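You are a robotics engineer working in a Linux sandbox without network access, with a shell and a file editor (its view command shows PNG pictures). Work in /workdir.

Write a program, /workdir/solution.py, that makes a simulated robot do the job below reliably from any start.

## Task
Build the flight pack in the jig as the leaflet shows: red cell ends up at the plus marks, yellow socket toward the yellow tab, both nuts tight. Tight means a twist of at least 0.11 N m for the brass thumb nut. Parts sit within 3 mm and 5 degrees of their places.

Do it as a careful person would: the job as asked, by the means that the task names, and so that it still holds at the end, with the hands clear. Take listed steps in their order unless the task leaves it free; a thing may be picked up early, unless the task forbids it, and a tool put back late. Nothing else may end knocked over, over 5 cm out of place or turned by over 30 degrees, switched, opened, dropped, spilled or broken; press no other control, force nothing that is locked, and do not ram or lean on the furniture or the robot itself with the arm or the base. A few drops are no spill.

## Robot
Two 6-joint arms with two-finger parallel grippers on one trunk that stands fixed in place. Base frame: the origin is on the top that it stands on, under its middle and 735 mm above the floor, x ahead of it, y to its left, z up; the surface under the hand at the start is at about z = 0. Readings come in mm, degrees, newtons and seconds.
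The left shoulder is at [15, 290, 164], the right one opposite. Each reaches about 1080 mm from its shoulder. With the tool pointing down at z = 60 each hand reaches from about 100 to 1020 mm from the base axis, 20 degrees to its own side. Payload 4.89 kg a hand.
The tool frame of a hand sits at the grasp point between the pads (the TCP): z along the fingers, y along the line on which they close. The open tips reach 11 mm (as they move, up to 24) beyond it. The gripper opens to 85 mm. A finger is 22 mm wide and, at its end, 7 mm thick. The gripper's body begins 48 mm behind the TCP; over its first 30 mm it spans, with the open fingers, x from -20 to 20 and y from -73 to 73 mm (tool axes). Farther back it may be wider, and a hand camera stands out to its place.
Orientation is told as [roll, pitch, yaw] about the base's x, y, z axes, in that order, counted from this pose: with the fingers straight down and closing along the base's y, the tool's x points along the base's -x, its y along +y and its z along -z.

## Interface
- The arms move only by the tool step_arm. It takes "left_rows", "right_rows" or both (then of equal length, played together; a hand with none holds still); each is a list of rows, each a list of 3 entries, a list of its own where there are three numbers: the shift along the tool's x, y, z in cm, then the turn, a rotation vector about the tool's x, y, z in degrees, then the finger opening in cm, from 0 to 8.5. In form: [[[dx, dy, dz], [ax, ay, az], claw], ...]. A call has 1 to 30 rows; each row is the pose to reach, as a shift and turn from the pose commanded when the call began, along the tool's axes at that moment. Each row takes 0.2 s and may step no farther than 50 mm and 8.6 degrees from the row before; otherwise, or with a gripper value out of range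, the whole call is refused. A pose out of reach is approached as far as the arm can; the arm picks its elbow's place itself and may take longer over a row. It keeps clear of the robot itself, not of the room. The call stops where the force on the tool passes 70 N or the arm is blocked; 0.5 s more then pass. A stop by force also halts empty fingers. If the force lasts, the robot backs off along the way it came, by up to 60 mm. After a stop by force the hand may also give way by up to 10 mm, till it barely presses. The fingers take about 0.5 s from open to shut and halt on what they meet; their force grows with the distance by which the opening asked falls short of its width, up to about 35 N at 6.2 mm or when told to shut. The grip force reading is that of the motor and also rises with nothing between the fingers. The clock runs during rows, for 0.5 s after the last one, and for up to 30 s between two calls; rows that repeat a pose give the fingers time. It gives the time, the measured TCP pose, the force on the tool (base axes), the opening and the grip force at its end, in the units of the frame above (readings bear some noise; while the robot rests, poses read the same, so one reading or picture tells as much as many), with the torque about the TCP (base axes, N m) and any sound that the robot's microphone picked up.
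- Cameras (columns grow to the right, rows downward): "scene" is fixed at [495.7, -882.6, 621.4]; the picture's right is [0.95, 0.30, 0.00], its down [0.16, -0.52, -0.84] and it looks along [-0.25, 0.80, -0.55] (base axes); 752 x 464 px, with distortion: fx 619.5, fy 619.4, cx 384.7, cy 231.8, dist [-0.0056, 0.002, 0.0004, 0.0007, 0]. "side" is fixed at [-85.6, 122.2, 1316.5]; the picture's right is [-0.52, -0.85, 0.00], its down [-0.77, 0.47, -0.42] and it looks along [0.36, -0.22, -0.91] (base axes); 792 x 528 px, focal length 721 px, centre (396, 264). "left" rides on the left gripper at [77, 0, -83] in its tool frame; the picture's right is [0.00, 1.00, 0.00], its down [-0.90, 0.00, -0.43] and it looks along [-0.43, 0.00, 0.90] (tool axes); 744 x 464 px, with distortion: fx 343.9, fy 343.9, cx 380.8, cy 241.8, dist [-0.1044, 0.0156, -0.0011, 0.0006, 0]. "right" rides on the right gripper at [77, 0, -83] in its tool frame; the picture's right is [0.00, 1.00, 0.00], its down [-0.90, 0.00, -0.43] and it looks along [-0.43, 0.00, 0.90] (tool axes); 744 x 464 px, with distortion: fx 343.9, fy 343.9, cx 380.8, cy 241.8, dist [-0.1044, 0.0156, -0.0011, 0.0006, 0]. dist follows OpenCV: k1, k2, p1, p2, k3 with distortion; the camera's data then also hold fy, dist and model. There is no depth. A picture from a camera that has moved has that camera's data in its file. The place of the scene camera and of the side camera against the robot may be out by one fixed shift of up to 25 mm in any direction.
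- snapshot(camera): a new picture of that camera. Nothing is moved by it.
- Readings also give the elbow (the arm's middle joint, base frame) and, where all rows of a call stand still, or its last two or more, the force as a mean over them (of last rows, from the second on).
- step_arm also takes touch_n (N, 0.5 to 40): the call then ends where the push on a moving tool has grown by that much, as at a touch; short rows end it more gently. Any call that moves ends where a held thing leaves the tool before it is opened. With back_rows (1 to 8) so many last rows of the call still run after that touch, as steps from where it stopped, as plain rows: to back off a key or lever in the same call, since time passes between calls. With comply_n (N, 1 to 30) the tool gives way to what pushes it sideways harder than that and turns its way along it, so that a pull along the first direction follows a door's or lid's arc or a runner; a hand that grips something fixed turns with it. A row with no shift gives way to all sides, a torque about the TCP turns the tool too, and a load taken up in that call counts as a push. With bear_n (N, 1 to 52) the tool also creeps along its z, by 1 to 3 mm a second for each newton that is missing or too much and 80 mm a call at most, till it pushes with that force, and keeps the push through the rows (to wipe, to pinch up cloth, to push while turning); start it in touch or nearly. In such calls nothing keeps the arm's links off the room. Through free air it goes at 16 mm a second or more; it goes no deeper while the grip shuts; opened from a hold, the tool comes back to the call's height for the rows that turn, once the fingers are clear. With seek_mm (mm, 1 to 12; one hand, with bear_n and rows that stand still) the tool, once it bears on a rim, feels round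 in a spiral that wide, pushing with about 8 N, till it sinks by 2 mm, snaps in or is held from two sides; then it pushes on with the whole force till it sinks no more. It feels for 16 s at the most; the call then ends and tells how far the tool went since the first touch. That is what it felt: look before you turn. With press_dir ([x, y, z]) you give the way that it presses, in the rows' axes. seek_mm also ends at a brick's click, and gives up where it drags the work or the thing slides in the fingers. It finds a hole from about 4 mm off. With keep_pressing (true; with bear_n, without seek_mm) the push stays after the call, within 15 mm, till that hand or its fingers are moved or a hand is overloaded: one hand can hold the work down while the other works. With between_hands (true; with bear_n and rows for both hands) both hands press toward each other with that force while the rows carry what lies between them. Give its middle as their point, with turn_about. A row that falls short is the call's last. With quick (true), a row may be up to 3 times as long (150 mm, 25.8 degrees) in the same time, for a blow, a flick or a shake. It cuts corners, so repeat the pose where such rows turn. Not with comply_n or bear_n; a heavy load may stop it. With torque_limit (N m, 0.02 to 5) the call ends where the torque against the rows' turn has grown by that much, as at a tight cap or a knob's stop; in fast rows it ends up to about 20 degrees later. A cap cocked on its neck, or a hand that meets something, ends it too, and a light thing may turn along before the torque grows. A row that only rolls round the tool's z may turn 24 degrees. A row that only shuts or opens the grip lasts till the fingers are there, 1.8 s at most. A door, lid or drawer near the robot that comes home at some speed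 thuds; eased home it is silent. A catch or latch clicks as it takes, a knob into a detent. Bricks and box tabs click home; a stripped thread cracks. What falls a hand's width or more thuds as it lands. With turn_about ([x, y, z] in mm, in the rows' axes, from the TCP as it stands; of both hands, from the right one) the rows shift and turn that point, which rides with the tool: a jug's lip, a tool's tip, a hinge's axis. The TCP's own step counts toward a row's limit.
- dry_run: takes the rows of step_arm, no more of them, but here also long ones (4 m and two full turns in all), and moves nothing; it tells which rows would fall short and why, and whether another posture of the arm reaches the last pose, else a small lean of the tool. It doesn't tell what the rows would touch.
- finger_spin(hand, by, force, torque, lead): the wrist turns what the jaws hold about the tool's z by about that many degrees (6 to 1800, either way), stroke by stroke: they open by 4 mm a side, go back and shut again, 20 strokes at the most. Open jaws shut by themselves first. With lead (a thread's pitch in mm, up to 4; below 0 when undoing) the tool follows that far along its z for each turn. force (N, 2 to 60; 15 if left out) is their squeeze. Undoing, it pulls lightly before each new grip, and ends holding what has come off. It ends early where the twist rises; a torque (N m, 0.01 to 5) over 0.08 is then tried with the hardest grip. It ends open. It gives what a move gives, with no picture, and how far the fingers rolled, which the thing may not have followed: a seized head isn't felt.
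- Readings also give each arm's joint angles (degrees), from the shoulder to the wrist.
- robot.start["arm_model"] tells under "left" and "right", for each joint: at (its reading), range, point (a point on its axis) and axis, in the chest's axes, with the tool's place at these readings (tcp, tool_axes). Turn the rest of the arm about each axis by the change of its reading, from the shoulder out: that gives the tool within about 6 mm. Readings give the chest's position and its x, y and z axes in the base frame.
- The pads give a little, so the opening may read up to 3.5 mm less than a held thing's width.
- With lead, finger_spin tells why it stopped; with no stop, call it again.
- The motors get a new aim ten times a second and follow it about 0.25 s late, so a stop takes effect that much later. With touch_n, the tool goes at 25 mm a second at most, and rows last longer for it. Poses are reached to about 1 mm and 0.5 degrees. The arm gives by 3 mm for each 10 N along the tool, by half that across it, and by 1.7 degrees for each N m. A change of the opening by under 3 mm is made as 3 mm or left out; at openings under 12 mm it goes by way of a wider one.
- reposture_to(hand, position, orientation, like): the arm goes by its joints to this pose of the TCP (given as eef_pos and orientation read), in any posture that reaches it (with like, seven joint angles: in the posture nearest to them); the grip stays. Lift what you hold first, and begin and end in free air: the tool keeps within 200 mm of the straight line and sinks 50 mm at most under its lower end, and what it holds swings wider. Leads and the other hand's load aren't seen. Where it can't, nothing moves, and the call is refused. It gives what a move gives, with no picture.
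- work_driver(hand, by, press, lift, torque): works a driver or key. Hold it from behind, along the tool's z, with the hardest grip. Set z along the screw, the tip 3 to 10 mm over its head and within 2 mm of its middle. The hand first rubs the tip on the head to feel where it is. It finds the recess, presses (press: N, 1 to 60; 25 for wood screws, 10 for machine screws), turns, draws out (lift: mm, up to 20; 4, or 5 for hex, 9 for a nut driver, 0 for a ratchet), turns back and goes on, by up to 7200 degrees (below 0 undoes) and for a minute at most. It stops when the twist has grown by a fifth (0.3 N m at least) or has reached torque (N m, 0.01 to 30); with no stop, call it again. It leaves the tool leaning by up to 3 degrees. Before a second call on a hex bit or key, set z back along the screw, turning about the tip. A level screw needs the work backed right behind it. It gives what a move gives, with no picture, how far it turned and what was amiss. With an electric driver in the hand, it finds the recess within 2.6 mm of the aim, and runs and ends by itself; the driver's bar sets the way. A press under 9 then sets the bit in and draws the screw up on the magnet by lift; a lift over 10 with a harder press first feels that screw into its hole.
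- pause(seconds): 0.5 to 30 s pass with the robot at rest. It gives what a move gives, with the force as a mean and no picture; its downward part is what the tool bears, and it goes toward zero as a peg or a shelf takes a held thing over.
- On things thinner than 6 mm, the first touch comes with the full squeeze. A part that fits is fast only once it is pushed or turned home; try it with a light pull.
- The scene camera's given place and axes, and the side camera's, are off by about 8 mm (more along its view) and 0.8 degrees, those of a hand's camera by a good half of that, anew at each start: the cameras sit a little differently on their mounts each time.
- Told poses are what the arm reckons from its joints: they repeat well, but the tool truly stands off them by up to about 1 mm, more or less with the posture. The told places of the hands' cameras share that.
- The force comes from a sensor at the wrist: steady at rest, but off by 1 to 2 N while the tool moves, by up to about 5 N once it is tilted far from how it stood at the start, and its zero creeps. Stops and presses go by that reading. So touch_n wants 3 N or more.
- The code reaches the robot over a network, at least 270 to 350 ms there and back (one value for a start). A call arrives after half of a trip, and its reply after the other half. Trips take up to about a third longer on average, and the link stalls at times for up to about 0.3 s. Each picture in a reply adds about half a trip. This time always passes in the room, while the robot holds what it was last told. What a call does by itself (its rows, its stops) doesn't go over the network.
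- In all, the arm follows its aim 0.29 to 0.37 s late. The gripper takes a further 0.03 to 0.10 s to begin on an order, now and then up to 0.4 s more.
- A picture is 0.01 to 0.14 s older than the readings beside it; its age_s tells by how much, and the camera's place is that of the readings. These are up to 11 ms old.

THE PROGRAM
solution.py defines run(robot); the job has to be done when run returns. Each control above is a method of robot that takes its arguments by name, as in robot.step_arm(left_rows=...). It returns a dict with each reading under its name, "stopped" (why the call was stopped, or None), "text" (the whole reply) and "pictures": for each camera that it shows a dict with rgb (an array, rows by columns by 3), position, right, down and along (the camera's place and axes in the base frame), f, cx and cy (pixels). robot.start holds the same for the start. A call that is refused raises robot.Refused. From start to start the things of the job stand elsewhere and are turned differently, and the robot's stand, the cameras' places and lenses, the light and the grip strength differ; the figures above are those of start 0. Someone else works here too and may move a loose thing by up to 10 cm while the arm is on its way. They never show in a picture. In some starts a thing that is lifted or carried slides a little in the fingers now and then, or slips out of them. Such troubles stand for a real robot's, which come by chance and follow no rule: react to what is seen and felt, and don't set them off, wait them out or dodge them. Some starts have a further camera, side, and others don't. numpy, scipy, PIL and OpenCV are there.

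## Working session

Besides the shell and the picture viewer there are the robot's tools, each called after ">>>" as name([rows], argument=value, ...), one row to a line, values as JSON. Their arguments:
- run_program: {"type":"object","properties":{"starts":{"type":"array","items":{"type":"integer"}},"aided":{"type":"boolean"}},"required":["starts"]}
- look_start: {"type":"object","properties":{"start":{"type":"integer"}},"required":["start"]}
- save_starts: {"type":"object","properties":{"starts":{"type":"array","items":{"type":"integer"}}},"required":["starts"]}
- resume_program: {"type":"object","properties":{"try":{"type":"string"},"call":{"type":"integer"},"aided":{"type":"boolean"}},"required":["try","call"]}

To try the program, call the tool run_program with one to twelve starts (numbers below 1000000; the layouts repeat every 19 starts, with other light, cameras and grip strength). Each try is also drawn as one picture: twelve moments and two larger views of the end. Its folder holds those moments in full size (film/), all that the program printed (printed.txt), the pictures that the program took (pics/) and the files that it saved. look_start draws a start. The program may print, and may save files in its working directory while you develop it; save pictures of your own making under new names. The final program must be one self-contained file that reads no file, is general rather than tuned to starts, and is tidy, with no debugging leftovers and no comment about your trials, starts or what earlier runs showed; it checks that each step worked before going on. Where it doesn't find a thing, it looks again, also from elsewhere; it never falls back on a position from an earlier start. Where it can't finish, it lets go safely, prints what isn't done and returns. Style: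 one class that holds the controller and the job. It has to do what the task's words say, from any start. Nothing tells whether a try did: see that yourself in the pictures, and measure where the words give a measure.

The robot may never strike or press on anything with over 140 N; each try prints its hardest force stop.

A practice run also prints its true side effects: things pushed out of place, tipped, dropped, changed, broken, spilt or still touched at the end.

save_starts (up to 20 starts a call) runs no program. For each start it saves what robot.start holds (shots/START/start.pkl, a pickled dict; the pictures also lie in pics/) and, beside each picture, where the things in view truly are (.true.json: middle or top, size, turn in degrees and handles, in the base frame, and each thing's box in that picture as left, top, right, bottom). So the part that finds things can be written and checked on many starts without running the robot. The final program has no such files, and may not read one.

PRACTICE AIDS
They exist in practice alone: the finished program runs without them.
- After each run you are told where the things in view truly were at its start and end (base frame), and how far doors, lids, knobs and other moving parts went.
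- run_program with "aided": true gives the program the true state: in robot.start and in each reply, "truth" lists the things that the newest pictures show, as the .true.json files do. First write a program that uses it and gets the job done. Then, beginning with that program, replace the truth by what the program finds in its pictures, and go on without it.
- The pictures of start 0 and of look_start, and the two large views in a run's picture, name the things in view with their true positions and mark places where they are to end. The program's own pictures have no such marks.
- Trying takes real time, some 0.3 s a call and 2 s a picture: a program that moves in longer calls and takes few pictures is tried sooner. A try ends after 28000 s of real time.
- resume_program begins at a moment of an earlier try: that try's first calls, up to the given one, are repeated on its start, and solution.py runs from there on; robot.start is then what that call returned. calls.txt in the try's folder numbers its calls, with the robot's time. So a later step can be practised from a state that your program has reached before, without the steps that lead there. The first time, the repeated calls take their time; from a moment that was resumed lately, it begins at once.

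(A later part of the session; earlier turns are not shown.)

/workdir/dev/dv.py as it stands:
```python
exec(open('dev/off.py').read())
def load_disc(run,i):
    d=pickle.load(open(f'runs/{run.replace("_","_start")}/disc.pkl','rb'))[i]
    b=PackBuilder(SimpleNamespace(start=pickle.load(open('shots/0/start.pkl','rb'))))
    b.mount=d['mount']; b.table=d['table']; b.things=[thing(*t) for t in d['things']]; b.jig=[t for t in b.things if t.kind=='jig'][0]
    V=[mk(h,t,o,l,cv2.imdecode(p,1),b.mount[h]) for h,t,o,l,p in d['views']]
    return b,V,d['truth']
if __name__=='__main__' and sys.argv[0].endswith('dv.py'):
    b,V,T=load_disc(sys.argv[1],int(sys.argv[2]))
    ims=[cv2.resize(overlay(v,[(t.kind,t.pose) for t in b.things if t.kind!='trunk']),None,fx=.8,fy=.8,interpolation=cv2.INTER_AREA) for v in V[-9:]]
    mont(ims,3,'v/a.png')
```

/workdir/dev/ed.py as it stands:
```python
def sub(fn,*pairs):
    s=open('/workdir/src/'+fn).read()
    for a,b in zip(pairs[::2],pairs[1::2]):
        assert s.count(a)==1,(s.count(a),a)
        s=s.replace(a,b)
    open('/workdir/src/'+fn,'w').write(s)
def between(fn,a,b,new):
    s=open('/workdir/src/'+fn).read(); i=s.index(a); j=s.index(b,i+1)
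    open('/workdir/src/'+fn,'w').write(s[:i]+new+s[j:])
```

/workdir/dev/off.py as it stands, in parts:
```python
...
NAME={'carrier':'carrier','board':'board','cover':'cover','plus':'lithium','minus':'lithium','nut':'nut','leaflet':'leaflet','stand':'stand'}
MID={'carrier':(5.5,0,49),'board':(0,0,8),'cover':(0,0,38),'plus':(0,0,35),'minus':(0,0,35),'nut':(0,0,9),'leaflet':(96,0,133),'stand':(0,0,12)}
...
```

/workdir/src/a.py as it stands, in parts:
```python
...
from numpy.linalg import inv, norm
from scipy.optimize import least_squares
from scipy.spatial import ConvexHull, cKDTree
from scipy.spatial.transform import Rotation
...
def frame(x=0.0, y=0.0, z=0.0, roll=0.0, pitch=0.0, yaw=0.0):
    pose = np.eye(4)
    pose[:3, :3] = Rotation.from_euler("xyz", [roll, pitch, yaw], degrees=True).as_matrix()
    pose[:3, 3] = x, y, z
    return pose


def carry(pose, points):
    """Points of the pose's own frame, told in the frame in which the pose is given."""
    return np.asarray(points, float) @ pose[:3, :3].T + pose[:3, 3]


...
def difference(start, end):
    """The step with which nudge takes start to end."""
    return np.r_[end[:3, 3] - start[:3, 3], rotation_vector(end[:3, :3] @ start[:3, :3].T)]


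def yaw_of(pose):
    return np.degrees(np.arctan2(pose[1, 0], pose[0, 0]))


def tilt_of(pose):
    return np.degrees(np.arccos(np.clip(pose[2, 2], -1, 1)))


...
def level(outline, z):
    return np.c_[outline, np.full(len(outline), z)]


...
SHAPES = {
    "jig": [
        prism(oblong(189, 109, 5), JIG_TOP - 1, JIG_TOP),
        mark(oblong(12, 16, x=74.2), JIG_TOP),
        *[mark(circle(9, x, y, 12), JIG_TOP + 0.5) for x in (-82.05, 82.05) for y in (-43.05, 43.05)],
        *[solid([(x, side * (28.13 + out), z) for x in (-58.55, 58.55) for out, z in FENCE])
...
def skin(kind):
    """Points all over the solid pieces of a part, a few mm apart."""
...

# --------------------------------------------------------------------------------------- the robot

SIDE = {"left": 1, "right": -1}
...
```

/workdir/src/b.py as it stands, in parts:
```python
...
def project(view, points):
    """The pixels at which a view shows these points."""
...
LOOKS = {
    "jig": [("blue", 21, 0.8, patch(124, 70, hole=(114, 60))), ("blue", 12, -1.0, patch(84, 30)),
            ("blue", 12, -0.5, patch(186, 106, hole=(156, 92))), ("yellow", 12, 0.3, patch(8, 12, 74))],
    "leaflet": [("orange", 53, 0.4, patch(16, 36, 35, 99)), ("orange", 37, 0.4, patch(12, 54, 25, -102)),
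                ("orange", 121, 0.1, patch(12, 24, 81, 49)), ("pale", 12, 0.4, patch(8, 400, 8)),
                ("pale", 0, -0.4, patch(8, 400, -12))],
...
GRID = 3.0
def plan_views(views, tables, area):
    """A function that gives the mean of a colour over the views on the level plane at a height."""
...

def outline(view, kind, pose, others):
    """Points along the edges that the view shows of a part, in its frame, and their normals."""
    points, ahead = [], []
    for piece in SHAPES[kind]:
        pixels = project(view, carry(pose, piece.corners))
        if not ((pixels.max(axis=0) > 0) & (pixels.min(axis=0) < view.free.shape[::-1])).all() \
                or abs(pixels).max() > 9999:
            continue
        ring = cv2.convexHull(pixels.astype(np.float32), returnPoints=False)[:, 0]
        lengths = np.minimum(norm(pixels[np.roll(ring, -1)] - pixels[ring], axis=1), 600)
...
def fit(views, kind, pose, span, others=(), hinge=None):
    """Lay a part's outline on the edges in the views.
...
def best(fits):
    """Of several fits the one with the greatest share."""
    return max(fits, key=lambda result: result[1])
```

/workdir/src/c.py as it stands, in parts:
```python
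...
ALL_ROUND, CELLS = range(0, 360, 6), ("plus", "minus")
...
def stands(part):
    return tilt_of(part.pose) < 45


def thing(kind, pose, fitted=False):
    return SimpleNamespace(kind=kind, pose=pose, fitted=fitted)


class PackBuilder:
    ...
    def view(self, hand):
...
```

```bash
cd /workdir && cp -r src /tmp/src_020 && cat > /tmp/e5.py <<'E'
exec(open('dev/ed.py').read())
sub('a.py','from scipy.optimize import least_squares\n','from scipy.ndimage import map_coordinates\nfrom scipy.optimize import least_squares\n',
'''# --------------------------------------------------------------------------------------- the robot
''','''def middle(kind):
    return skin(kind).mean(axis=0)


def inside(one, points):
    """Which of the points lie in a solid piece of this thing."""
    local = carry(inv(one.pose), points)
    return np.any([(local @ piece.planes[:, :3].T + piece.planes[:, 3] < 0).all(axis=1)
                   for piece in SHAPES[one.kind] if piece.planes is not None], axis=0)


# --------------------------------------------------------------------------------------- the robot
''')
sub('b.py','''def outline(view, kind, pose, others):
''','''def without(view, things):
    """The view, less the pixels that these things fill."""
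    free = view.free.copy()
    for one in things:
        for piece in SHAPES[one.kind]:
            pixels = project(view, carry(one.pose, piece.corners)).clip(-999, 1999)
            cv2.fillConvexPoly(free, cv2.convexHull(pixels.astype(np.int32)), 0)
    return SimpleNamespace(**{**vars(view), "free": cv2.erode(free, None)})


def rummage(plan, look, tilt, taken):
    """The poses, at any height and tilted by about this much, in which a look fits best.

    taken holds points on the things that are known; the space under them is left out.
    """
    origin, spacing = np.r_[plan.places[0, 0], 0], np.array((GRID, GRID, 2 * GRID))
    floor = np.zeros(plan.places.shape[1::-1], np.float32)
    cells = ((taken - origin) / spacing).round().astype(int)[:, :2]
    within = ((cells >= 0) & (cells < floor.shape)).all(axis=1)
    np.maximum.at(floor, tuple(cells[within].T), taken[within, 2])
    floor = cv2.morphologyEx(floor, cv2.MORPH_CLOSE, None)
    volumes = {colour: np.dstack([plan(colour, z).T * (z > floor - 3) for z in np.arange(0, 200, spacing[2])])
               for colour, _, _, _ in LOOKS[look]}
    random, count = np.random.default_rng(0), 600
    colour, height, _, _ = LOOKS[look][0]
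    probes = [(volumes[colour], weight, level(random.permutation(points)[:40], z - height))
              for colour, z, weight, points in LOOKS[look]]

    def score(places, turns):
        return sum(weight * map_coordinates(
            volume, (((places - origin)[:, None] + points @ turns.inv().as_matrix()) / spacing).T, order=1
        ).mean(axis=0) for volume, weight, points in probes)

    odds = volumes[colour].astype(float).ravel() ** 4 + 1e-12
    seeds = np.unravel_index(random.choice(len(odds), count, p=odds / odds.sum()), volumes[colour].shape)
    places = origin + np.transpose(seeds) * spacing
    angles = np.c_[np.zeros(count), random.normal(0, tilt, count), random.uniform(0, 360, count)]
    turns = Rotation.from_euler("xyz", angles, degrees=True)
    scores = score(places, turns)
    for size in np.geomspace(14, 1, 120):
        new_places = places + random.normal(0, size / 1.5, (count, 3))
        new_turns = turns * Rotation.from_rotvec(
            random.normal(0, size, (count, 3)) * (look != "lying", 1, 1), degrees=True)
        new_scores = score(new_places, new_turns)
        better = new_scores > scores
        places[better], turns[better], scores[better] = new_places[better], new_turns[better], new_scores[better]
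    found = []
    for i in np.argsort(-scores)[:count // 3]:
        pose = frame(*places[i], *turns[i].as_euler("xyz", degrees=True)) @ frame(z=-height)
        if scores[i] > 0.25 and all(norm(difference(pose, other)) > 25 for other in found):
            found.append(pose)
    return found


def outline(view, kind, pose, others):
''')
E
python3 /tmp/e5.py; cat > dev/t11.py <<'E'
exec(open('dev/dv.py').read())
for run,i,kind,look,spot in (('020_13',1,'carrier','carrier',(330,0)),('020_14',3,'nut','nut',(241,-14)),('020_14',4,'nut','nut',(281,-99)),('017_5',1,'plus','lying',(387,314)),('019_9',2,'board','board',(360,-97)),('019_8',1,'cover','cover',(517,-474))):
    b,V,T=load_disc(run,i)
    b.things=[t for t in b.things if t.fitted or not (t.kind==kind and (kind!='plus' or not stands(t)))]
    t0=time.process_time()
    W=[without(v,[t for t in b.things if t.kind in CELLS+('board',)]) for v in V] if kind in CELLS else V
    plan=plan_views(W,b.table,[(s-150,s+150) for s in spot])
    F=rummage(plan,look,50 if kind in CELLS else 15,b.points(b.things))
    print(run,kind,len(F),round(time.process_time()-t0,1),{(tuple(x['centre']),x['yaw'],x['tilt']) for t in T if t for x in t if NAME[kind] in x['name'] and norm(np.array(x['centre'][:2])-spot)<60})
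    for p in F[:5]:
        rest=frame(-35,0,10.5,pitch=90) if kind in CELLS else frame()
        q=p@rest; c0=carry(q,MID[kind])
        for sc in (1,.5,.25):
            q,sh=fit(V,kind,q,np.array((8,8,10,12,12,10))*sc,b.things,frame(*carry(q,middle(kind))))
        print('   ',c0.round(),round(yaw_of(p)),round(tilt_of(p@rest)),'->',carry(q,MID[kind]).round(1),round(yaw_of(q)),round(tilt_of(q)),round(sh,2))
E
python3 dev/t11.py
```

```text
020_13 carrier 37 3.1 {((353.0, -17.0, 71.0), -95.0, 0)}
    [354. -12.  58.] -92 5 -> [352.9 -16.8  70.1] -95 0 0.7
    [343.  -9.  51.] -97 23 -> [346.2  -7.5  54.4] -96 15 0.34
    [351. -12.  54.] -73 107 -> [353.8  -5.7  61.8] -89 101 0.28
    [346. -26.  80.] -97 15 -> [351.9 -19.7  73.9] -95 6 0.47
    [363.  -9.  46.] -75 47 -> [357.2  -2.3  53.3] -74 43 0.23
020_14 nut 116 3.4 {((222.0, -37.0, 8.0), 128.0, 90)}
    [229. -39.   4.] 108 50 -> [225.1 -37.9  -1.9] 109 48 0.44
    [230. -36.   3.] -155 48 -> [225.9 -35.   -0.4] -154 48 0.39
    [227. -41.   3.] 55 45 -> [223.1 -39.4   8.6] 52 50 0.52
    [229. -36.   3.] 38 47 -> [223.  -32.5  10.5] 39 50 0.35
    [228. -40.   2.] -106 47 -> [222.2 -37.9   5.4] -109 50 0.51
020_14 nut 83 3.2 {((279.0, -98.0, 8.0), 134.0, 90)}
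    [377.  46. 104.] -108 58 -> [377.3  38.8 100.6] -108 58 0.4
    [378.  45. 102.] 55 44 -> [372.9  50.2 103.4] 56 42 0.22
    [376.  43. 103.] -101 47 -> [373.4  47.8  89.3] -98 44 0.75
    [373.  43. 104.] -70 55 -> [369.5  46.1  90.8] -72 56 0.77
    [375.  44. 105.] -21 53 -> [374.1  36.5 100.6] -19 55 0.38
017_5 plus 32 3.6 set()
    [398. 375.  17.] 58 90 -> [397.1 375.8   9.1] 101 89 0.9
    [399. 376.  14.] 56 88 -> [396.9 375.4   9.6] 143 89 0.91
    [397. 374.  17.] 54 76 -> [396.9 375.1  10.3] -49 85 0.86
    [397. 372.  24.] 53 87 -> [396.8 375.1  10. ] 151 89 0.91
    [398. 371.  20.] 57 85 -> [396.8 375.2   9.8] -33 89 0.91
019_9 board 84 3.2 {((387.0, -118.0, 8.0), -162.0, 0)}
    [ 386. -119.    7.] -164 1 -> [ 387.  -118.2    7.9] -162 1 0.8
    [ 385. -120.   16.] -175 30 -> [ 386.6 -118.9   12.5] -169 26 0.43
    [ 391. -113.   13.] -145 40 -> [ 386.9 -115.6   16.1] -154 49 0.35
    [ 387. -115.   12.] -144 17 -> [ 385.9 -116.2   11.9] -159 17 0.43
    [ 385. -120.   22.] 174 109 -> [ 385.1 -110.9   24.8] 178 108 0.42
019_8 cover 99 5.0 {((518.0, -476.0, 38.0), 61.0, 0)}
    [ 516. -473.   38.] 59 8 -> [ 517.9 -476.2   35.7] 61 0 0.85
    [ 520. -460.   44.] 70 11 -> [ 522.1 -460.2   41.6] 67 9 0.42
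    [ 524. -491.   45.] 27 40 -> [ 523.  -486.9   37.3] 29 46 0.18
    [ 532. -487.   44.] 53 39 -> [ 532.3 -486.9   47. ] 57 28 0.25
    [ 521. -478.   43.] 42 19 -> [ 518.1 -478.6   38.1] 54 14 0.39
```

```bash
cd /workdir && wc -l src/*.py dev/*.py && cat src/a.py
```

```text
   232 src/a.py
   311 src/b.py
   291 src/c.py
    96 src/d.py
   402 src/e.py
    36 dev/base.py
    31 dev/common.py
    11 dev/dv.py
     9 dev/ed.py
    37 dev/m1.py
    46 dev/m2.py
    14 dev/m3.py
    27 dev/m4.py
    83 dev/meas.py
    32 dev/off.py
    16 dev/sh.py
     6 dev/show.py
    11 dev/st.py
    18 dev/t1.py
    11 dev/t10.py
    15 dev/t11.py
    12 dev/t2.py
    10 dev/t3.py
    17 dev/t4.py
     5 dev/t5.py
    11 dev/t6.py
     5 dev/t7.py
    14 dev/t8.py
    10 dev/t9.py
     5 dev/tail.py
    10 dev/tail0.py
    24 dev/x1.py
    13 dev/x2.py
  1871 total
"""Build the flight pack in its jig, with two arms and their hand cameras.

Lengths are in mm and angles in degrees. Poses are 4 x 4 matrices in the base frame. A part's own
frame has its origin under its middle, z up, and x toward its yellow mark, tab, socket or window.
"""
from collections import namedtuple
from functools import lru_cache
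from itertools import product
from types import SimpleNamespace

import cv2
import numpy as np
from numpy.linalg import inv, norm
from scipy.ndimage import map_coordinates
from scipy.optimize import least_squares
from scipy.spatial import ConvexHull, cKDTree
from scipy.spatial.transform import Rotation


# ---------------------------------------------------------------------------------------- geometry

def frame(x=0.0, y=0.0, z=0.0, roll=0.0, pitch=0.0, yaw=0.0):
    pose = np.eye(4)
    pose[:3, :3] = Rotation.from_euler("xyz", [roll, pitch, yaw], degrees=True).as_matrix()
    pose[:3, 3] = x, y, z
    return pose


def carry(pose, points):
    """Points of the pose's own frame, told in the frame in which the pose is given."""
    return np.asarray(points, float) @ pose[:3, :3].T + pose[:3, 3]


def nudge(pose, step, hinge=None):
    """The pose shifted by step[:3] and turned by step[3:], along and about the axes of the hinge.

    Without a hinge these are the base's axes, through the pose's origin.
    """
    hinge = frame(*pose[:3, 3]) if hinge is None else hinge
    move = frame(*step[:3])
    move[:3, :3] = Rotation.from_rotvec(step[3:], degrees=True).as_matrix()
    return hinge @ move @ inv(hinge) @ pose


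def rotation_vector(matrix):
    return Rotation.from_matrix(matrix[:3, :3]).as_rotvec(degrees=True)


def difference(start, end):
    """The step with which nudge takes start to end."""
    return np.r_[end[:3, 3] - start[:3, 3], rotation_vector(end[:3, :3] @ start[:3, :3].T)]


def yaw_of(pose):
    return np.degrees(np.arctan2(pose[1, 0], pose[0, 0]))


def tilt_of(pose):
    return np.degrees(np.arccos(np.clip(pose[2, 2], -1, 1)))


def at_height(pose, z):
    return frame(z=z - pose[2, 3]) @ pose


def circle(diameter, x=0.0, y=0.0, corners=24):
    angle = np.linspace(0, 2 * np.pi, corners, endpoint=False)
    return np.c_[np.cos(angle), np.sin(angle)] * diameter / 2 * (1 + 3.3 / corners ** 2) + (x, y)


def oblong(length, width, radius=0.0, x=0.0, y=0.0):
    angle = np.radians([a + b for a in (0, 90, 180, 270) for b in (0, 30, 60, 90)])
    corners = np.repeat([(1, 1), (-1, 1), (-1, -1), (1, -1)], 4, axis=0)
    inner = corners * (length / 2 - radius, width / 2 - radius)
    return inner + radius * np.c_[np.cos(angle), np.sin(angle)] + (x, y)


def level(outline, z):
    return np.c_[outline, np.full(len(outline), z)]


def mark(outline, z):
    """A flat outline on a part: it shows in pictures and hides nothing."""
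    return SimpleNamespace(corners=level(outline, z), planes=None)


def solid(corners):
    """A convex piece of a part: its outline shows in pictures and it hides what is behind it."""
    corners = np.array(corners, float)
    planes = np.unique(ConvexHull(corners).equations.round(5), axis=0)
    return SimpleNamespace(corners=corners, planes=planes)


def prism(outline, bottom, top):
    return solid(np.r_[level(outline, bottom), level(outline, top)])


def turned(*profile, at=(0, 0)):
    """A round solid, by its diameter at several heights."""
    return solid(np.concatenate([level(circle(diameter, *at), z) for diameter, z in profile]))


def hides(piece, eye, points):
    """Which of the points the solid piece hides from the eye; all in the piece's frame."""
    near = piece.planes[:, :3] @ eye + piece.planes[:, 3] + 0.15
    far = points @ piece.planes[:, :3].T + piece.planes[:, 3] + 0.15
    crossing = near / np.where(near == far, 1e-9, near - far)
    enters = np.where((near > 0) & (far <= 0), crossing, 0).max(axis=1)
    leaves = np.where((near <= 0) & (far > 0), crossing, 1).min(axis=1)
    return (enters < leaves) & ~((near > 0) & (far > 0)).any(axis=1)


# --------------------------------------------------------------------------------------- the parts

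PLUS_POCKETS = [(-23.2, -11.6), (0.0, 11.6), (23.2, -11.6)]
MINUS_POCKETS = [(-23.2, 11.6), (0.0, -11.6), (23.2, 11.6)]
STUDS = [(-43.6, 0.0), (43.6, 0.0)]
RINGS = list(product((-52.0, 0.0, 52.0), (-30.0, 30.0)))
JIG_TOP, STAND_TOP = 12.0, 5.0
POCKET_FLOOR, BLOCK_TOP, FLANGE_TOP, STUD_TOP = 5.0, 28.0, 11.0, 98.0
CELL_LENGTH, COVER_HEIGHT = 70.0, 75.0
FENCE = [(0, JIG_TOP), (7.9, JIG_TOP), (7.9, JIG_TOP + 10), (2, JIG_TOP + 10), (0, JIG_TOP + 8)]

SHAPES = {
    "jig": [
        prism(oblong(189, 109, 5), JIG_TOP - 1, JIG_TOP),
        mark(oblong(12, 16, x=74.2), JIG_TOP),
        *[mark(circle(9, x, y, 12), JIG_TOP + 0.5) for x in (-82.05, 82.05) for y in (-43.05, 43.05)],
        *[solid([(x, side * (28.13 + out), z) for x in (-58.55, 58.55) for out, z in FENCE])
          for side in (-1, 1)],
        *[solid([(side * (55.66 + out), y, z) for y in ends for out, z in FENCE])
          for side, ends in ((-1, (-28, 28)), (1, (-28, -8.6)), (1, (8.6, 28)))]],
    "carrier": [
        prism(oblong(110, 55, 3), 0, FLANGE_TOP),
        prism(oblong(104, 49, 2), FLANGE_TOP, BLOCK_TOP),
        prism(oblong(10, 12, 1, x=61), 0, 10),
        *[mark(circle(22, *place), BLOCK_TOP) for place in PLUS_POCKETS + MINUS_POCKETS],
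        *[turned((5, BLOCK_TOP), (5, STUD_TOP - 1.6), (2.5, STUD_TOP), at=place) for place in STUDS]],
    "plus": [turned((19.5, 0), (20.7, 0.6), (20.7, 59.8)), turned((21.3, 59.8), (21.3, 68.2), (19.5, 69)),
             mark(circle(8.3, corners=12), 69.7)],
    "minus": [turned((19.5, 1), (21.3, 1.8), (21.3, 10.2)), turned((20.7, 10.2), (20.7, 69.4), (19.5, 70)),
              mark(circle(19.4), 70)],
    "board": [
        prism(oblong(100.5, 46, 3), 0, 2),
        prism(oblong(25.7, 13.4, 1.5, x=14), 2, 15),
        *[mark(circle(3.4, x, corners=12), 15) for x in (9, 19)],
        *[mark(circle(6.15, *place, 12), 2) for place in STUDS]],
    "cover": [
        prism(oblong(110, 55, 3), 0, COVER_HEIGHT),
        mark(oblong(110, 55, 3), COVER_HEIGHT),
        mark(oblong(28.8, 16.8, x=14), COVER_HEIGHT),
        *[mark(circle(6.5, *place, 12), COVER_HEIGHT) for place in STUDS]],
    "nut": [prism(circle(17), 0, 18), mark(circle(17), 18), mark(circle(5.4, corners=12), 18)],
    "stand": [
        prism(oblong(150, 100, 5), 0, STAND_TOP),
        *[prism(circle(28.5, *place), STAND_TOP, 23) for place in RINGS]],
    "leaflet": [solid([(x, y, z) for y in (-210, 210)
                       for x, z in ((0, 0), (173, 259), (193, 259), (193, 0))])],
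    "trunk": [prism(circle(90), 0, 95), prism(oblong(150, 56, 5), 90, 106)],
}


@lru_cache(maxsize=None)
def skin(kind):
    """Points all over the solid pieces of a part, a few mm apart."""
    spacing = 10.0 if kind == "leaflet" else 3.0
    points = []
    for piece in SHAPES[kind]:
        if piece.planes is None:
            continue
        for a, b, c in piece.corners[ConvexHull(piece.corners).simplices]:
            count = int(max(norm(a - b), norm(b - c), norm(c - a)) / spacing) + 2
            u, v = np.tril_indices(count)
            points.append(a + (np.outer(u, b - a) + np.outer(v, c - b)) / (count - 1))
    points = np.concatenate(points)
    return points[np.unique((points / spacing).round(), axis=0, return_index=True)[1]]


def middle(kind):
    return skin(kind).mean(axis=0)


def inside(one, points):
    """Which of the points lie in a solid piece of this thing."""
    local = carry(inv(one.pose), points)
    return np.any([(local @ piece.planes[:, :3].T + piece.planes[:, 3] < 0).all(axis=1)
                   for piece in SHAPES[one.kind] if piece.planes is not None], axis=0)


# --------------------------------------------------------------------------------------- the robot

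SIDE = {"left": 1, "right": -1}
DOWN = frame(pitch=180)                             # the tool with its fingers straight down
CAMERA_MOUNT = frame(77, 0, -82.8, roll=-25.48, yaw=90)
WRIST_BACK, WRIST_ASIDE = 242.0, 127.0              # wrist: behind the TCP, beside the arm's plane
WRIST_LENGTH = 100.0                                # from the wrist to the forearm's end
SHOULDER_HEIGHT, SHOULDER_RADIUS = 164.0, 70.0
LONGEST_REACH = 795.0                               # from the shoulder to the forearm's end
TWIST_LIMIT = 168.0
PAD_DEPTH = 6.0                                     # parts are held this far from the finger tips


def finger_reach(opening):
    """How far the finger tips stand beyond the TCP."""
    return np.interp(opening, (0, 14, 21, 35, 49, 55, 70, 85),
                     (23.7, 24.1, 23.9, 22.9, 20.8, 20.0, 16.2, 10.7))


def gripper_boxes(opening):
    """The hand as boxes in the tool frame, each as its x, y and z range; the fingers come first."""
    gap, tip = opening / 2, finger_reach(opening)
    finger = [((-11, 11), (gap, gap + 7.5), (tip - 7, tip)),
              ((-11, 11), (gap, gap + 13.5), (tip - 38, tip - 7)),
              ((-14, 14), (gap + 2, min(gap + 33, 74)), (tip - 70, tip - 38)),
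              ((-20, 20), (gap + 2, 74), (-80, -48))]
    mirrored = [(xs, (-ys[1], -ys[0]), zs) for xs, ys, zs in finger]
    body = [((-20, 20), (-45, 45), (-80, -48)), ((-57, 40), (-74, 74), (-125, -80)),
            ((60, 100), (-16, 16), (-118, -80)), ((-60, 60), (-60, 60), (-300, -125))]
    return np.array(finger + mirrored + body, float)


def underside(pose, boxes):
    """The height of the lowest corner of the boxes of a tool at this pose."""
    return pose[2, 3] + (boxes * pose[2, :3, None]).min(axis=2).sum(axis=1).min()


def clearance(pose, boxes, points):
    """How near the boxes of a tool at this pose come to the points, up to 30 mm."""
    local = carry(inv(pose), points)
    low, high = boxes[:, :, 0], boxes[:, :, 1]
    local = local[((local > low.min(axis=0) - 30) & (local < high.max(axis=0) + 30)).all(axis=1), None]
    return norm(np.maximum(np.maximum(low - local, local - high), 0), axis=2).min(initial=30.0)
```

```bash
cd /workdir && cat src/b.py
```

```text
# ------------------------------------------------------------------------------------------ seeing

def project(view, points):
    """The pixels at which a view shows these points."""
    x, y, depth = carry(inv(view.camera), points).T
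    x, y = x / np.maximum(depth, 1), y / np.maximum(depth, 1)
    k1, k2, p1, p2, k3 = view.lens["dist"]
    r2 = np.minimum(x * x + y * y, 2.5)
    gain = 1 + r2 * (k1 + r2 * (k2 + r2 * k3))
    u = x * gain + 2 * p1 * x * y + p2 * (r2 + 2 * x * x)
    v = y * gain + 2 * p2 * x * y + p1 * (r2 + 2 * y * y)
    return np.c_[view.lens["f"] * u + view.lens["cx"], view.lens["fy"] * v + view.lens["cy"]]


def sample(image, pixels):
    """The image's values at an array of pixels; zero outside of it."""
    pixels = np.clip(pixels, -9, 9999).astype(np.float32)
    if pixels.ndim == 2:
        return cv2.remap(image, pixels[None], None, cv2.INTER_LINEAR)[0]
    return cv2.remap(image, pixels, None, cv2.INTER_LINEAR)


def set_mount(view, mount):
    """Put the view's camera on its hand and note which pixels the fingers leave free."""
    view.camera = view.tool @ mount
    view.free = np.zeros(view.image.shape[:2], np.float32)
    view.free[6:-24, 6:-6] = 1
    for ranges in gripper_boxes(view.opening)[:8]:
        pixels = project(view, carry(view.tool, list(product(*(ranges + (-1.2, 1.2))))))
        cv2.fillConvexPoly(view.free, cv2.convexHull(pixels.astype(np.int32)), 0)


def table_colour(views):
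    """The colour that the bare table has in these views of one camera."""
    table = level(list(product(range(150, 500, 10), range(-350, 350, 10))), 0)
    colours = []
    for view in views:
        pixels = project(view, table)
        colours.append(sample(view.image, pixels)[sample(view.free, pixels) == 1])
    colours = np.concatenate(colours)
    brightness = np.median(colours.mean(axis=1))
    usable = (colours.max(axis=1) < 252) & (colours.mean(axis=1) > 0.7 * brightness)
    colours = colours[usable] if usable.sum() > 100 else colours
    return brightness * np.median(colours / colours.mean(axis=1, keepdims=True), axis=0)


def ramp(values, none, full):
    return np.clip((values - none) / (full - none), 0, 1)


def colour_maps(values, table):
    """How much each pixel looks like each of the parts' colours, judged against the table's."""
    r, g, b = np.log((values + 6) / (table + 6)).astype(np.float32).T
    warm, cool, light = r - g, b - g, np.maximum(np.maximum(r, g), b)
    maps = {
        "orange": ramp(warm, 0.15, 0.35) * ramp(cool, 0.0, -0.15),
        "red": ramp(warm, 0.25, 0.55) * ramp(cool + 0.25 * warm, -0.2, 0.0),
        "green": ramp(warm, -0.15, -0.35) * ramp(cool, 0.3, 0.15),
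        "blue": ramp(cool - warm, 0.4, 0.7) * ramp(cool, 0.15, 0.3),
        "yellow": ramp(cool, -0.15, -0.45) * ramp(warm, 0.5, 0.35) * ramp(warm, -0.2, -0.05),
        "dark": ramp(light, -0.35, -0.75),
        "pale": ramp(cool, 0.04, 0.12) * ramp(light, -0.6, -0.4) * ramp(cool - warm, 0.6, 0.4)}
    maps["cell"] = np.maximum(maps["green"], maps["red"])
    maps["brass"] = np.maximum(maps["yellow"], ramp(np.minimum(r, g), 0.12, 0.3))
    return maps


def patch(length, width, x=0.0, y=0.0, hole=(0, 0)):
    """Points that fill an oblong, leaving out a smaller oblong in its middle."""
    points = np.array(list(product(np.arange(-length / 2, length / 2 + 0.1, 1.0),
                                   np.arange(-width / 2, width / 2 + 0.1, 1.0))))
    return points[(2 * abs(points) >= hole).any(axis=1)] + (x, y)


def disc(diameter, hole=0.0):
    points = patch(diameter, diameter)
    return points[(2 * norm(points, axis=1) <= diameter) & (2 * norm(points, axis=1) >= hole)]


# What each thing looks like from above: (colour, height, weight, where in its own frame).
LOOKS = {
    "jig": [("blue", 21, 0.8, patch(124, 70, hole=(114, 60))), ("blue", 12, -1.0, patch(84, 30)),
            ("blue", 12, -0.5, patch(186, 106, hole=(156, 92))), ("yellow", 12, 0.3, patch(8, 12, 74))],
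    "leaflet": [("orange", 53, 0.4, patch(16, 36, 35, 99)), ("orange", 37, 0.4, patch(12, 54, 25, -102)),
                ("orange", 121, 0.1, patch(12, 24, 81, 49)), ("pale", 12, 0.4, patch(8, 400, 8)),
                ("pale", 0, -0.4, patch(8, 400, -12))],
    "stand": [("blue", 5, 1.0, patch(144, 94)), ("blue", 5, -1.0, patch(176, 126, hole=(160, 110)))],
    "carrier": [("dark", 26, 0.8, patch(100, 46)), ("dark", 26, -0.8, patch(140, 86, hole=(120, 66))),
                ("yellow", 8, 0.3, patch(6, 8, 61))],
    "cover": [("orange", 75, 0.5, patch(106, 52, hole=(64, 22))), ("orange", 3, 0.5, patch(106, 52, hole=(86, 32))),
              ("orange", 75, -0.5, patch(130, 76, hole=(114, 60))), ("orange", 3, -0.5, patch(130, 76, hole=(114, 60))),
              ("dark", 75, 0.3, patch(24, 14, 14)), ("dark", 75, -0.3, patch(24, 14, -14))],
    "board": [("green", 2, 0.8, patch(96, 42, hole=(64, 22))), ("yellow", 14, 0.4, patch(20, 10, 14)),
              ("green", 2, -0.8, patch(124, 70, hole=(108, 54)))],
    "upright": [("cell", 28, 0.35, disc(14)), ("cell", 44, 0.35, disc(14)), ("cell", 60, 0.4, disc(14)),
                ("cell", 52, -0.6, disc(44, 30))],
    "lying": [("green", 12, 0.7, patch(52, 14, -5)), ("red", 12, 0.4, patch(6, 14, 30)),
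              ("cell", 12, -0.8, patch(96, 46, hole=(80, 30)))],
    "nut": [("brass", 14, 0.7, disc(14, 6)), ("yellow", 11, 0.4, disc(12)), ("brass", 11, -1.0, disc(44, 28))],
}
GRID = 3.0


def plan_views(views, tables, area):
    """A function that gives the mean of a colour over the views on the level plane at a height."""
    xs, ys = np.meshgrid(np.arange(*area[0], GRID), np.arange(*area[1], GRID))

    @lru_cache(maxsize=None)
    def plan(colour, z):
        total, count = np.zeros((2, *xs.shape), np.float32)
        for view in views:
            lens = view.lens
            to_camera = (inv(view.camera) @ frame(xs[0, 0], ys[0, 0], z))[:3, [0, 1, 3]] * (GRID, GRID, 1)
            matrix = np.array([(lens["f"], 0, lens["cx"]), (0, lens["fy"], lens["cy"]), (0, 0, 1)])
            pixels = cv2.initUndistortRectifyMap(matrix, np.array(lens["dist"], float), inv(to_camera),
                                                 np.eye(3), xs.shape[::-1], cv2.CV_32FC2)[0]
            free = sample(view.free, pixels) == 1
            total[free] += colour_maps(sample(view.image, pixels)[free], tables[view.hand])[colour]
            count += free
        return total / np.maximum(count, min(2, len(views)))

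    plan.places = np.stack([xs, ys], axis=2)
    return plan


def search(plan, look, yaws, allowed):
    """The places where a look fits best, as (score, pose on the table), the best one first."""
    scores = []
    for yaw in yaws:
        score = 0.0
        for colour, z, weight, points in LOOKS[look]:
            cells = (points @ frame(yaw=yaw)[:2, :2].T / GRID).round().astype(int)
            half = abs(cells).max()
            kernel = np.zeros((2 * half + 1, 2 * half + 1), np.float32)
            np.add.at(kernel, (cells[:, 1] + half, cells[:, 0] + half), weight / len(cells))
            score = score + cv2.filter2D(plan(colour, z), -1, kernel, borderType=cv2.BORDER_CONSTANT)
        scores.append(score)
    best = np.max(scores, axis=0) * allowed
    peaks = np.argwhere((best == cv2.dilate(best, np.ones((9, 9)))) & (best > 0.35))
    turn = np.argmax(scores, axis=0)
    found = [(best[i, j], frame(*plan.places[i, j], yaw=yaws[turn[i, j]])) for i, j in peaks]
    return sorted(found, key=lambda entry: -entry[0])


def without(view, things):
    """The view, less the pixels that these things fill."""
    free = view.free.copy()
    for one in things:
        for piece in SHAPES[one.kind]:
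            pixels = project(view, carry(one.pose, piece.corners)).clip(-999, 1999)
            cv2.fillConvexPoly(free, cv2.convexHull(pixels.astype(np.int32)), 0)
    return SimpleNamespace(**{**vars(view), "free": cv2.erode(free, None)})


def rummage(plan, look, tilt, taken):
    """The poses, at any height and tilted by about this much, in which a look fits best.

    taken holds points on the things that are known; the space under them is left out.
    """
    origin, spacing = np.r_[plan.places[0, 0], 0], np.array((GRID, GRID, 2 * GRID))
    floor = np.zeros(plan.places.shape[1::-1], np.float32)
    cells = ((taken - origin) / spacing).round().astype(int)[:, :2]
    within = ((cells >= 0) & (cells < floor.shape)).all(axis=1)
    np.maximum.at(floor, tuple(cells[within].T), taken[within, 2])
    floor = cv2.morphologyEx(floor, cv2.MORPH_CLOSE, None)
    volumes = {colour: np.dstack([plan(colour, z).T * (z > floor - 3) for z in np.arange(0, 200, spacing[2])])
               for colour, _, _, _ in LOOKS[look]}
    random, count = np.random.default_rng(0), 600
    colour, height, _, _ = LOOKS[look][0]
    probes = [(volumes[colour], weight, level(random.permutation(points)[:40], z - height))
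              for colour, z, weight, points in LOOKS[look]]

    def score(places, turns):
        return sum(weight * map_coordinates(
            volume, (((places - origin)[:, None] + points @ turns.inv().as_matrix()) / spacing).T, order=1
        ).mean(axis=0) for volume, weight, points in probes)

    odds = volumes[colour].astype(float).ravel() ** 4 + 1e-12
    seeds = np.unravel_index(random.choice(len(odds), count, p=odds / odds.sum()), volumes[colour].shape)
    places = origin + np.transpose(seeds) * spacing
    angles = np.c_[np.zeros(count), random.normal(0, tilt, count), random.uniform(0, 360, count)]
    turns = Rotation.from_euler("xyz", angles, degrees=True)
    scores = score(places, turns)
    for size in np.geomspace(14, 1, 120):
        new_places = places + random.normal(0, size / 1.5, (count, 3))
        new_turns = turns * Rotation.from_rotvec(
            random.normal(0, size, (count, 3)) * (look != "lying", 1, 1), degrees=True)
        new_scores = score(new_places, new_turns)
        better = new_scores > scores
        places[better], turns[better], scores[better] = new_places[better], new_turns[better], new_scores[better]
    found = []
    for i in np.argsort(-scores)[:count // 3]:
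        pose = frame(*places[i], *turns[i].as_euler("xyz", degrees=True)) @ frame(z=-height)
        if scores[i] > 0.25 and all(norm(difference(pose, other)) > 25 for other in found):
            found.append(pose)
    return found


def outline(view, kind, pose, others):
    """Points along the edges that the view shows of a part, in its frame, and their normals."""
    points, ahead = [], []
    for piece in SHAPES[kind]:
        pixels = project(view, carry(pose, piece.corners))
        if not ((pixels.max(axis=0) > 0) & (pixels.min(axis=0) < view.free.shape[::-1])).all() \
                or abs(pixels).max() > 9999:
            continue
        ring = cv2.convexHull(pixels.astype(np.float32), returnPoints=False)[:, 0]
        lengths = np.minimum(norm(pixels[np.roll(ring, -1)] - pixels[ring], axis=1), 600)
        travelled = np.r_[0, np.cumsum(lengths)]
        stations = np.arange(1.0, travelled[-1] - 0.1, 2.5)
        corners = piece.corners[np.r_[ring, ring[0]]]
        for result, shift in ((points, 0.0), (ahead, 0.05)):
            result.append(np.stack([np.interp(stations + shift, travelled, c) for c in corners.T], 1))
    if not sum(map(len, points)):
        return np.zeros((0, 3)), np.zeros((0, 2))
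    points, ahead = np.concatenate(points), np.concatenate(ahead)
    pixels = project(view, carry(pose, points))
    along = project(view, carry(pose, ahead)) - pixels
    seen = sample(view.free, pixels) == 1
    for other_kind, other_pose in [(kind, pose)] + [(other.kind, other.pose) for other in others]:
        local = carry(inv(other_pose) @ pose, points)
        eye = carry(inv(other_pose), view.camera[:3, 3])
        for piece in SHAPES[other_kind]:
            if piece.planes is not None and seen.any():
                seen[seen] = ~hides(piece, eye, local[seen])
    normals = np.c_[along[:, 1], -along[:, 0]] / (norm(along, axis=1, keepdims=True) + 1e-12)
    return points[seen], normals[seen]


def edge_profiles(view, pixels, normals, reach):
    """How clear an edge there is, from 0 to 1, at half-pixel steps along each normal."""
    steps = np.arange(-reach - 1, reach + 1.1, 0.5)
    colours = sample(view.image, pixels[:, None] + normals[:, None] * steps[:, None])
    change = norm(colours[:, 4:] - colours[:, :-4], axis=2)
    return change / (change + 8 + 0.12 * colours[:, 2:-2].mean(axis=2))


def crests(profiles):
    """The profiles with all but their peaks set to zero."""
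    inner = profiles[:, 1:-1]
    return np.pad(inner * ((inner >= profiles[:, 2:]) & (inner > profiles[:, :-2])), ((0, 0), (1, 1)))


def nearest_edges(profiles):
    """For each profile the offset of its nearest clear edge, in pixels, and whether it has one."""
    offsets = (np.arange(profiles.shape[1]) - profiles.shape[1] // 2) / 2
    peaks = crests(profiles)
    index = (peaks * np.exp(-(offsets / offsets[-1]) ** 2)).argmax(axis=1).clip(1, len(offsets) - 2)
    rows = np.arange(len(index))
    before, top, after = (profiles[rows, index + shift] for shift in (-1, 0, 1))
    fine = np.clip((before - after) / (2 * (before - 2 * top + after) - 1e-9), -1, 1) / 2
    return offsets[index] + fine, peaks[rows, index] > 0.28


def edge_evidence(views, kind, pose, others, hinge, reach):
    """Edge profiles across a part's outline in all views, and how a nudge moves the outline."""
    profiles, slopes = [np.zeros((0, 4 * reach + 1))], [np.zeros((0, 6))]
    for view in views:
        points, normals = outline(view, kind, pose, others)
        if len(points):
            points = carry(pose, points)
            pixels = project(view, points)
            slope = np.stack([((project(view, points + 0.1 * axis) - pixels) * normals).sum(axis=1)
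                              for axis in np.eye(3)], axis=1) / 0.1
            slope = slope @ hinge[:3, :3]
            slopes.append(np.c_[slope, np.radians(np.cross(carry(inv(hinge), points), slope))])
            profiles.append(edge_profiles(view, pixels, normals, reach))
    return np.concatenate(profiles), np.concatenate(slopes)


def fit(views, kind, pose, span, others=(), hinge=None):
    """Lay a part's outline on the edges in the views.

    span tells how far the pose may be out, as the six numbers of a nudge about the hinge. Gives
    the pose and the share of the outline that then lies on an edge.
    """
    span, hinge = np.asarray(span, float), frame(*pose[:3, 3]) if hinge is None else hinge
    profiles, slopes = edge_evidence(views, kind, pose, others, hinge, 30)
    if len(slopes) < 20:
        return pose, 0.0
    random = np.random.default_rng(0)
    some = random.permutation(len(slopes))[:500]
    peaks, total = crests(profiles[some]).astype(np.float32), np.zeros(6)
    spread = np.sqrt(((slopes * span) ** 2).sum(axis=1).mean())
    for scale in (1.0, 0.3, 0.1):
        blur = np.clip(0.25 * scale * spread, 1.5, 6)
        soft = cv2.GaussianBlur(peaks, (0, 1), blur)
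        trials = np.r_[[total], total + random.uniform(-1, 1, (2500, 6)) * span * scale]
        index = (2 * trials @ slopes[some].T + 60.5).astype(int).clip(0, 120)
        total = trials[soft[np.arange(len(some)), index].sum(axis=1).argmax()]
    pose = nudge(pose, total, hinge)
    prior = np.diag(1 / (span / 2 + 1e-4) ** 2)
    for reach in (4, 3, 2):
        profiles, slopes = edge_evidence(views, kind, pose, others, hinge, reach)
        if len(slopes) < 20:
            return pose, 0.0
        offsets, found = nearest_edges(profiles)
        step = np.zeros(6)
        for _ in range(6):
            weights = found / (1 + ((offsets - slopes @ step) / (0.3 * reach)) ** 2) ** 2
            weighted = slopes.T * weights * min(1, 60 / len(slopes))
            step = np.linalg.solve(weighted @ slopes + prior, weighted @ offsets - prior @ total)
        pose, total = nudge(pose, step, hinge), total + step
    return pose, np.mean(found & (abs(offsets - slopes @ step) < 0.9))


def best(fits):
    """Of several fits the one with the greatest share."""
    return max(fits, key=lambda result: result[1])
```

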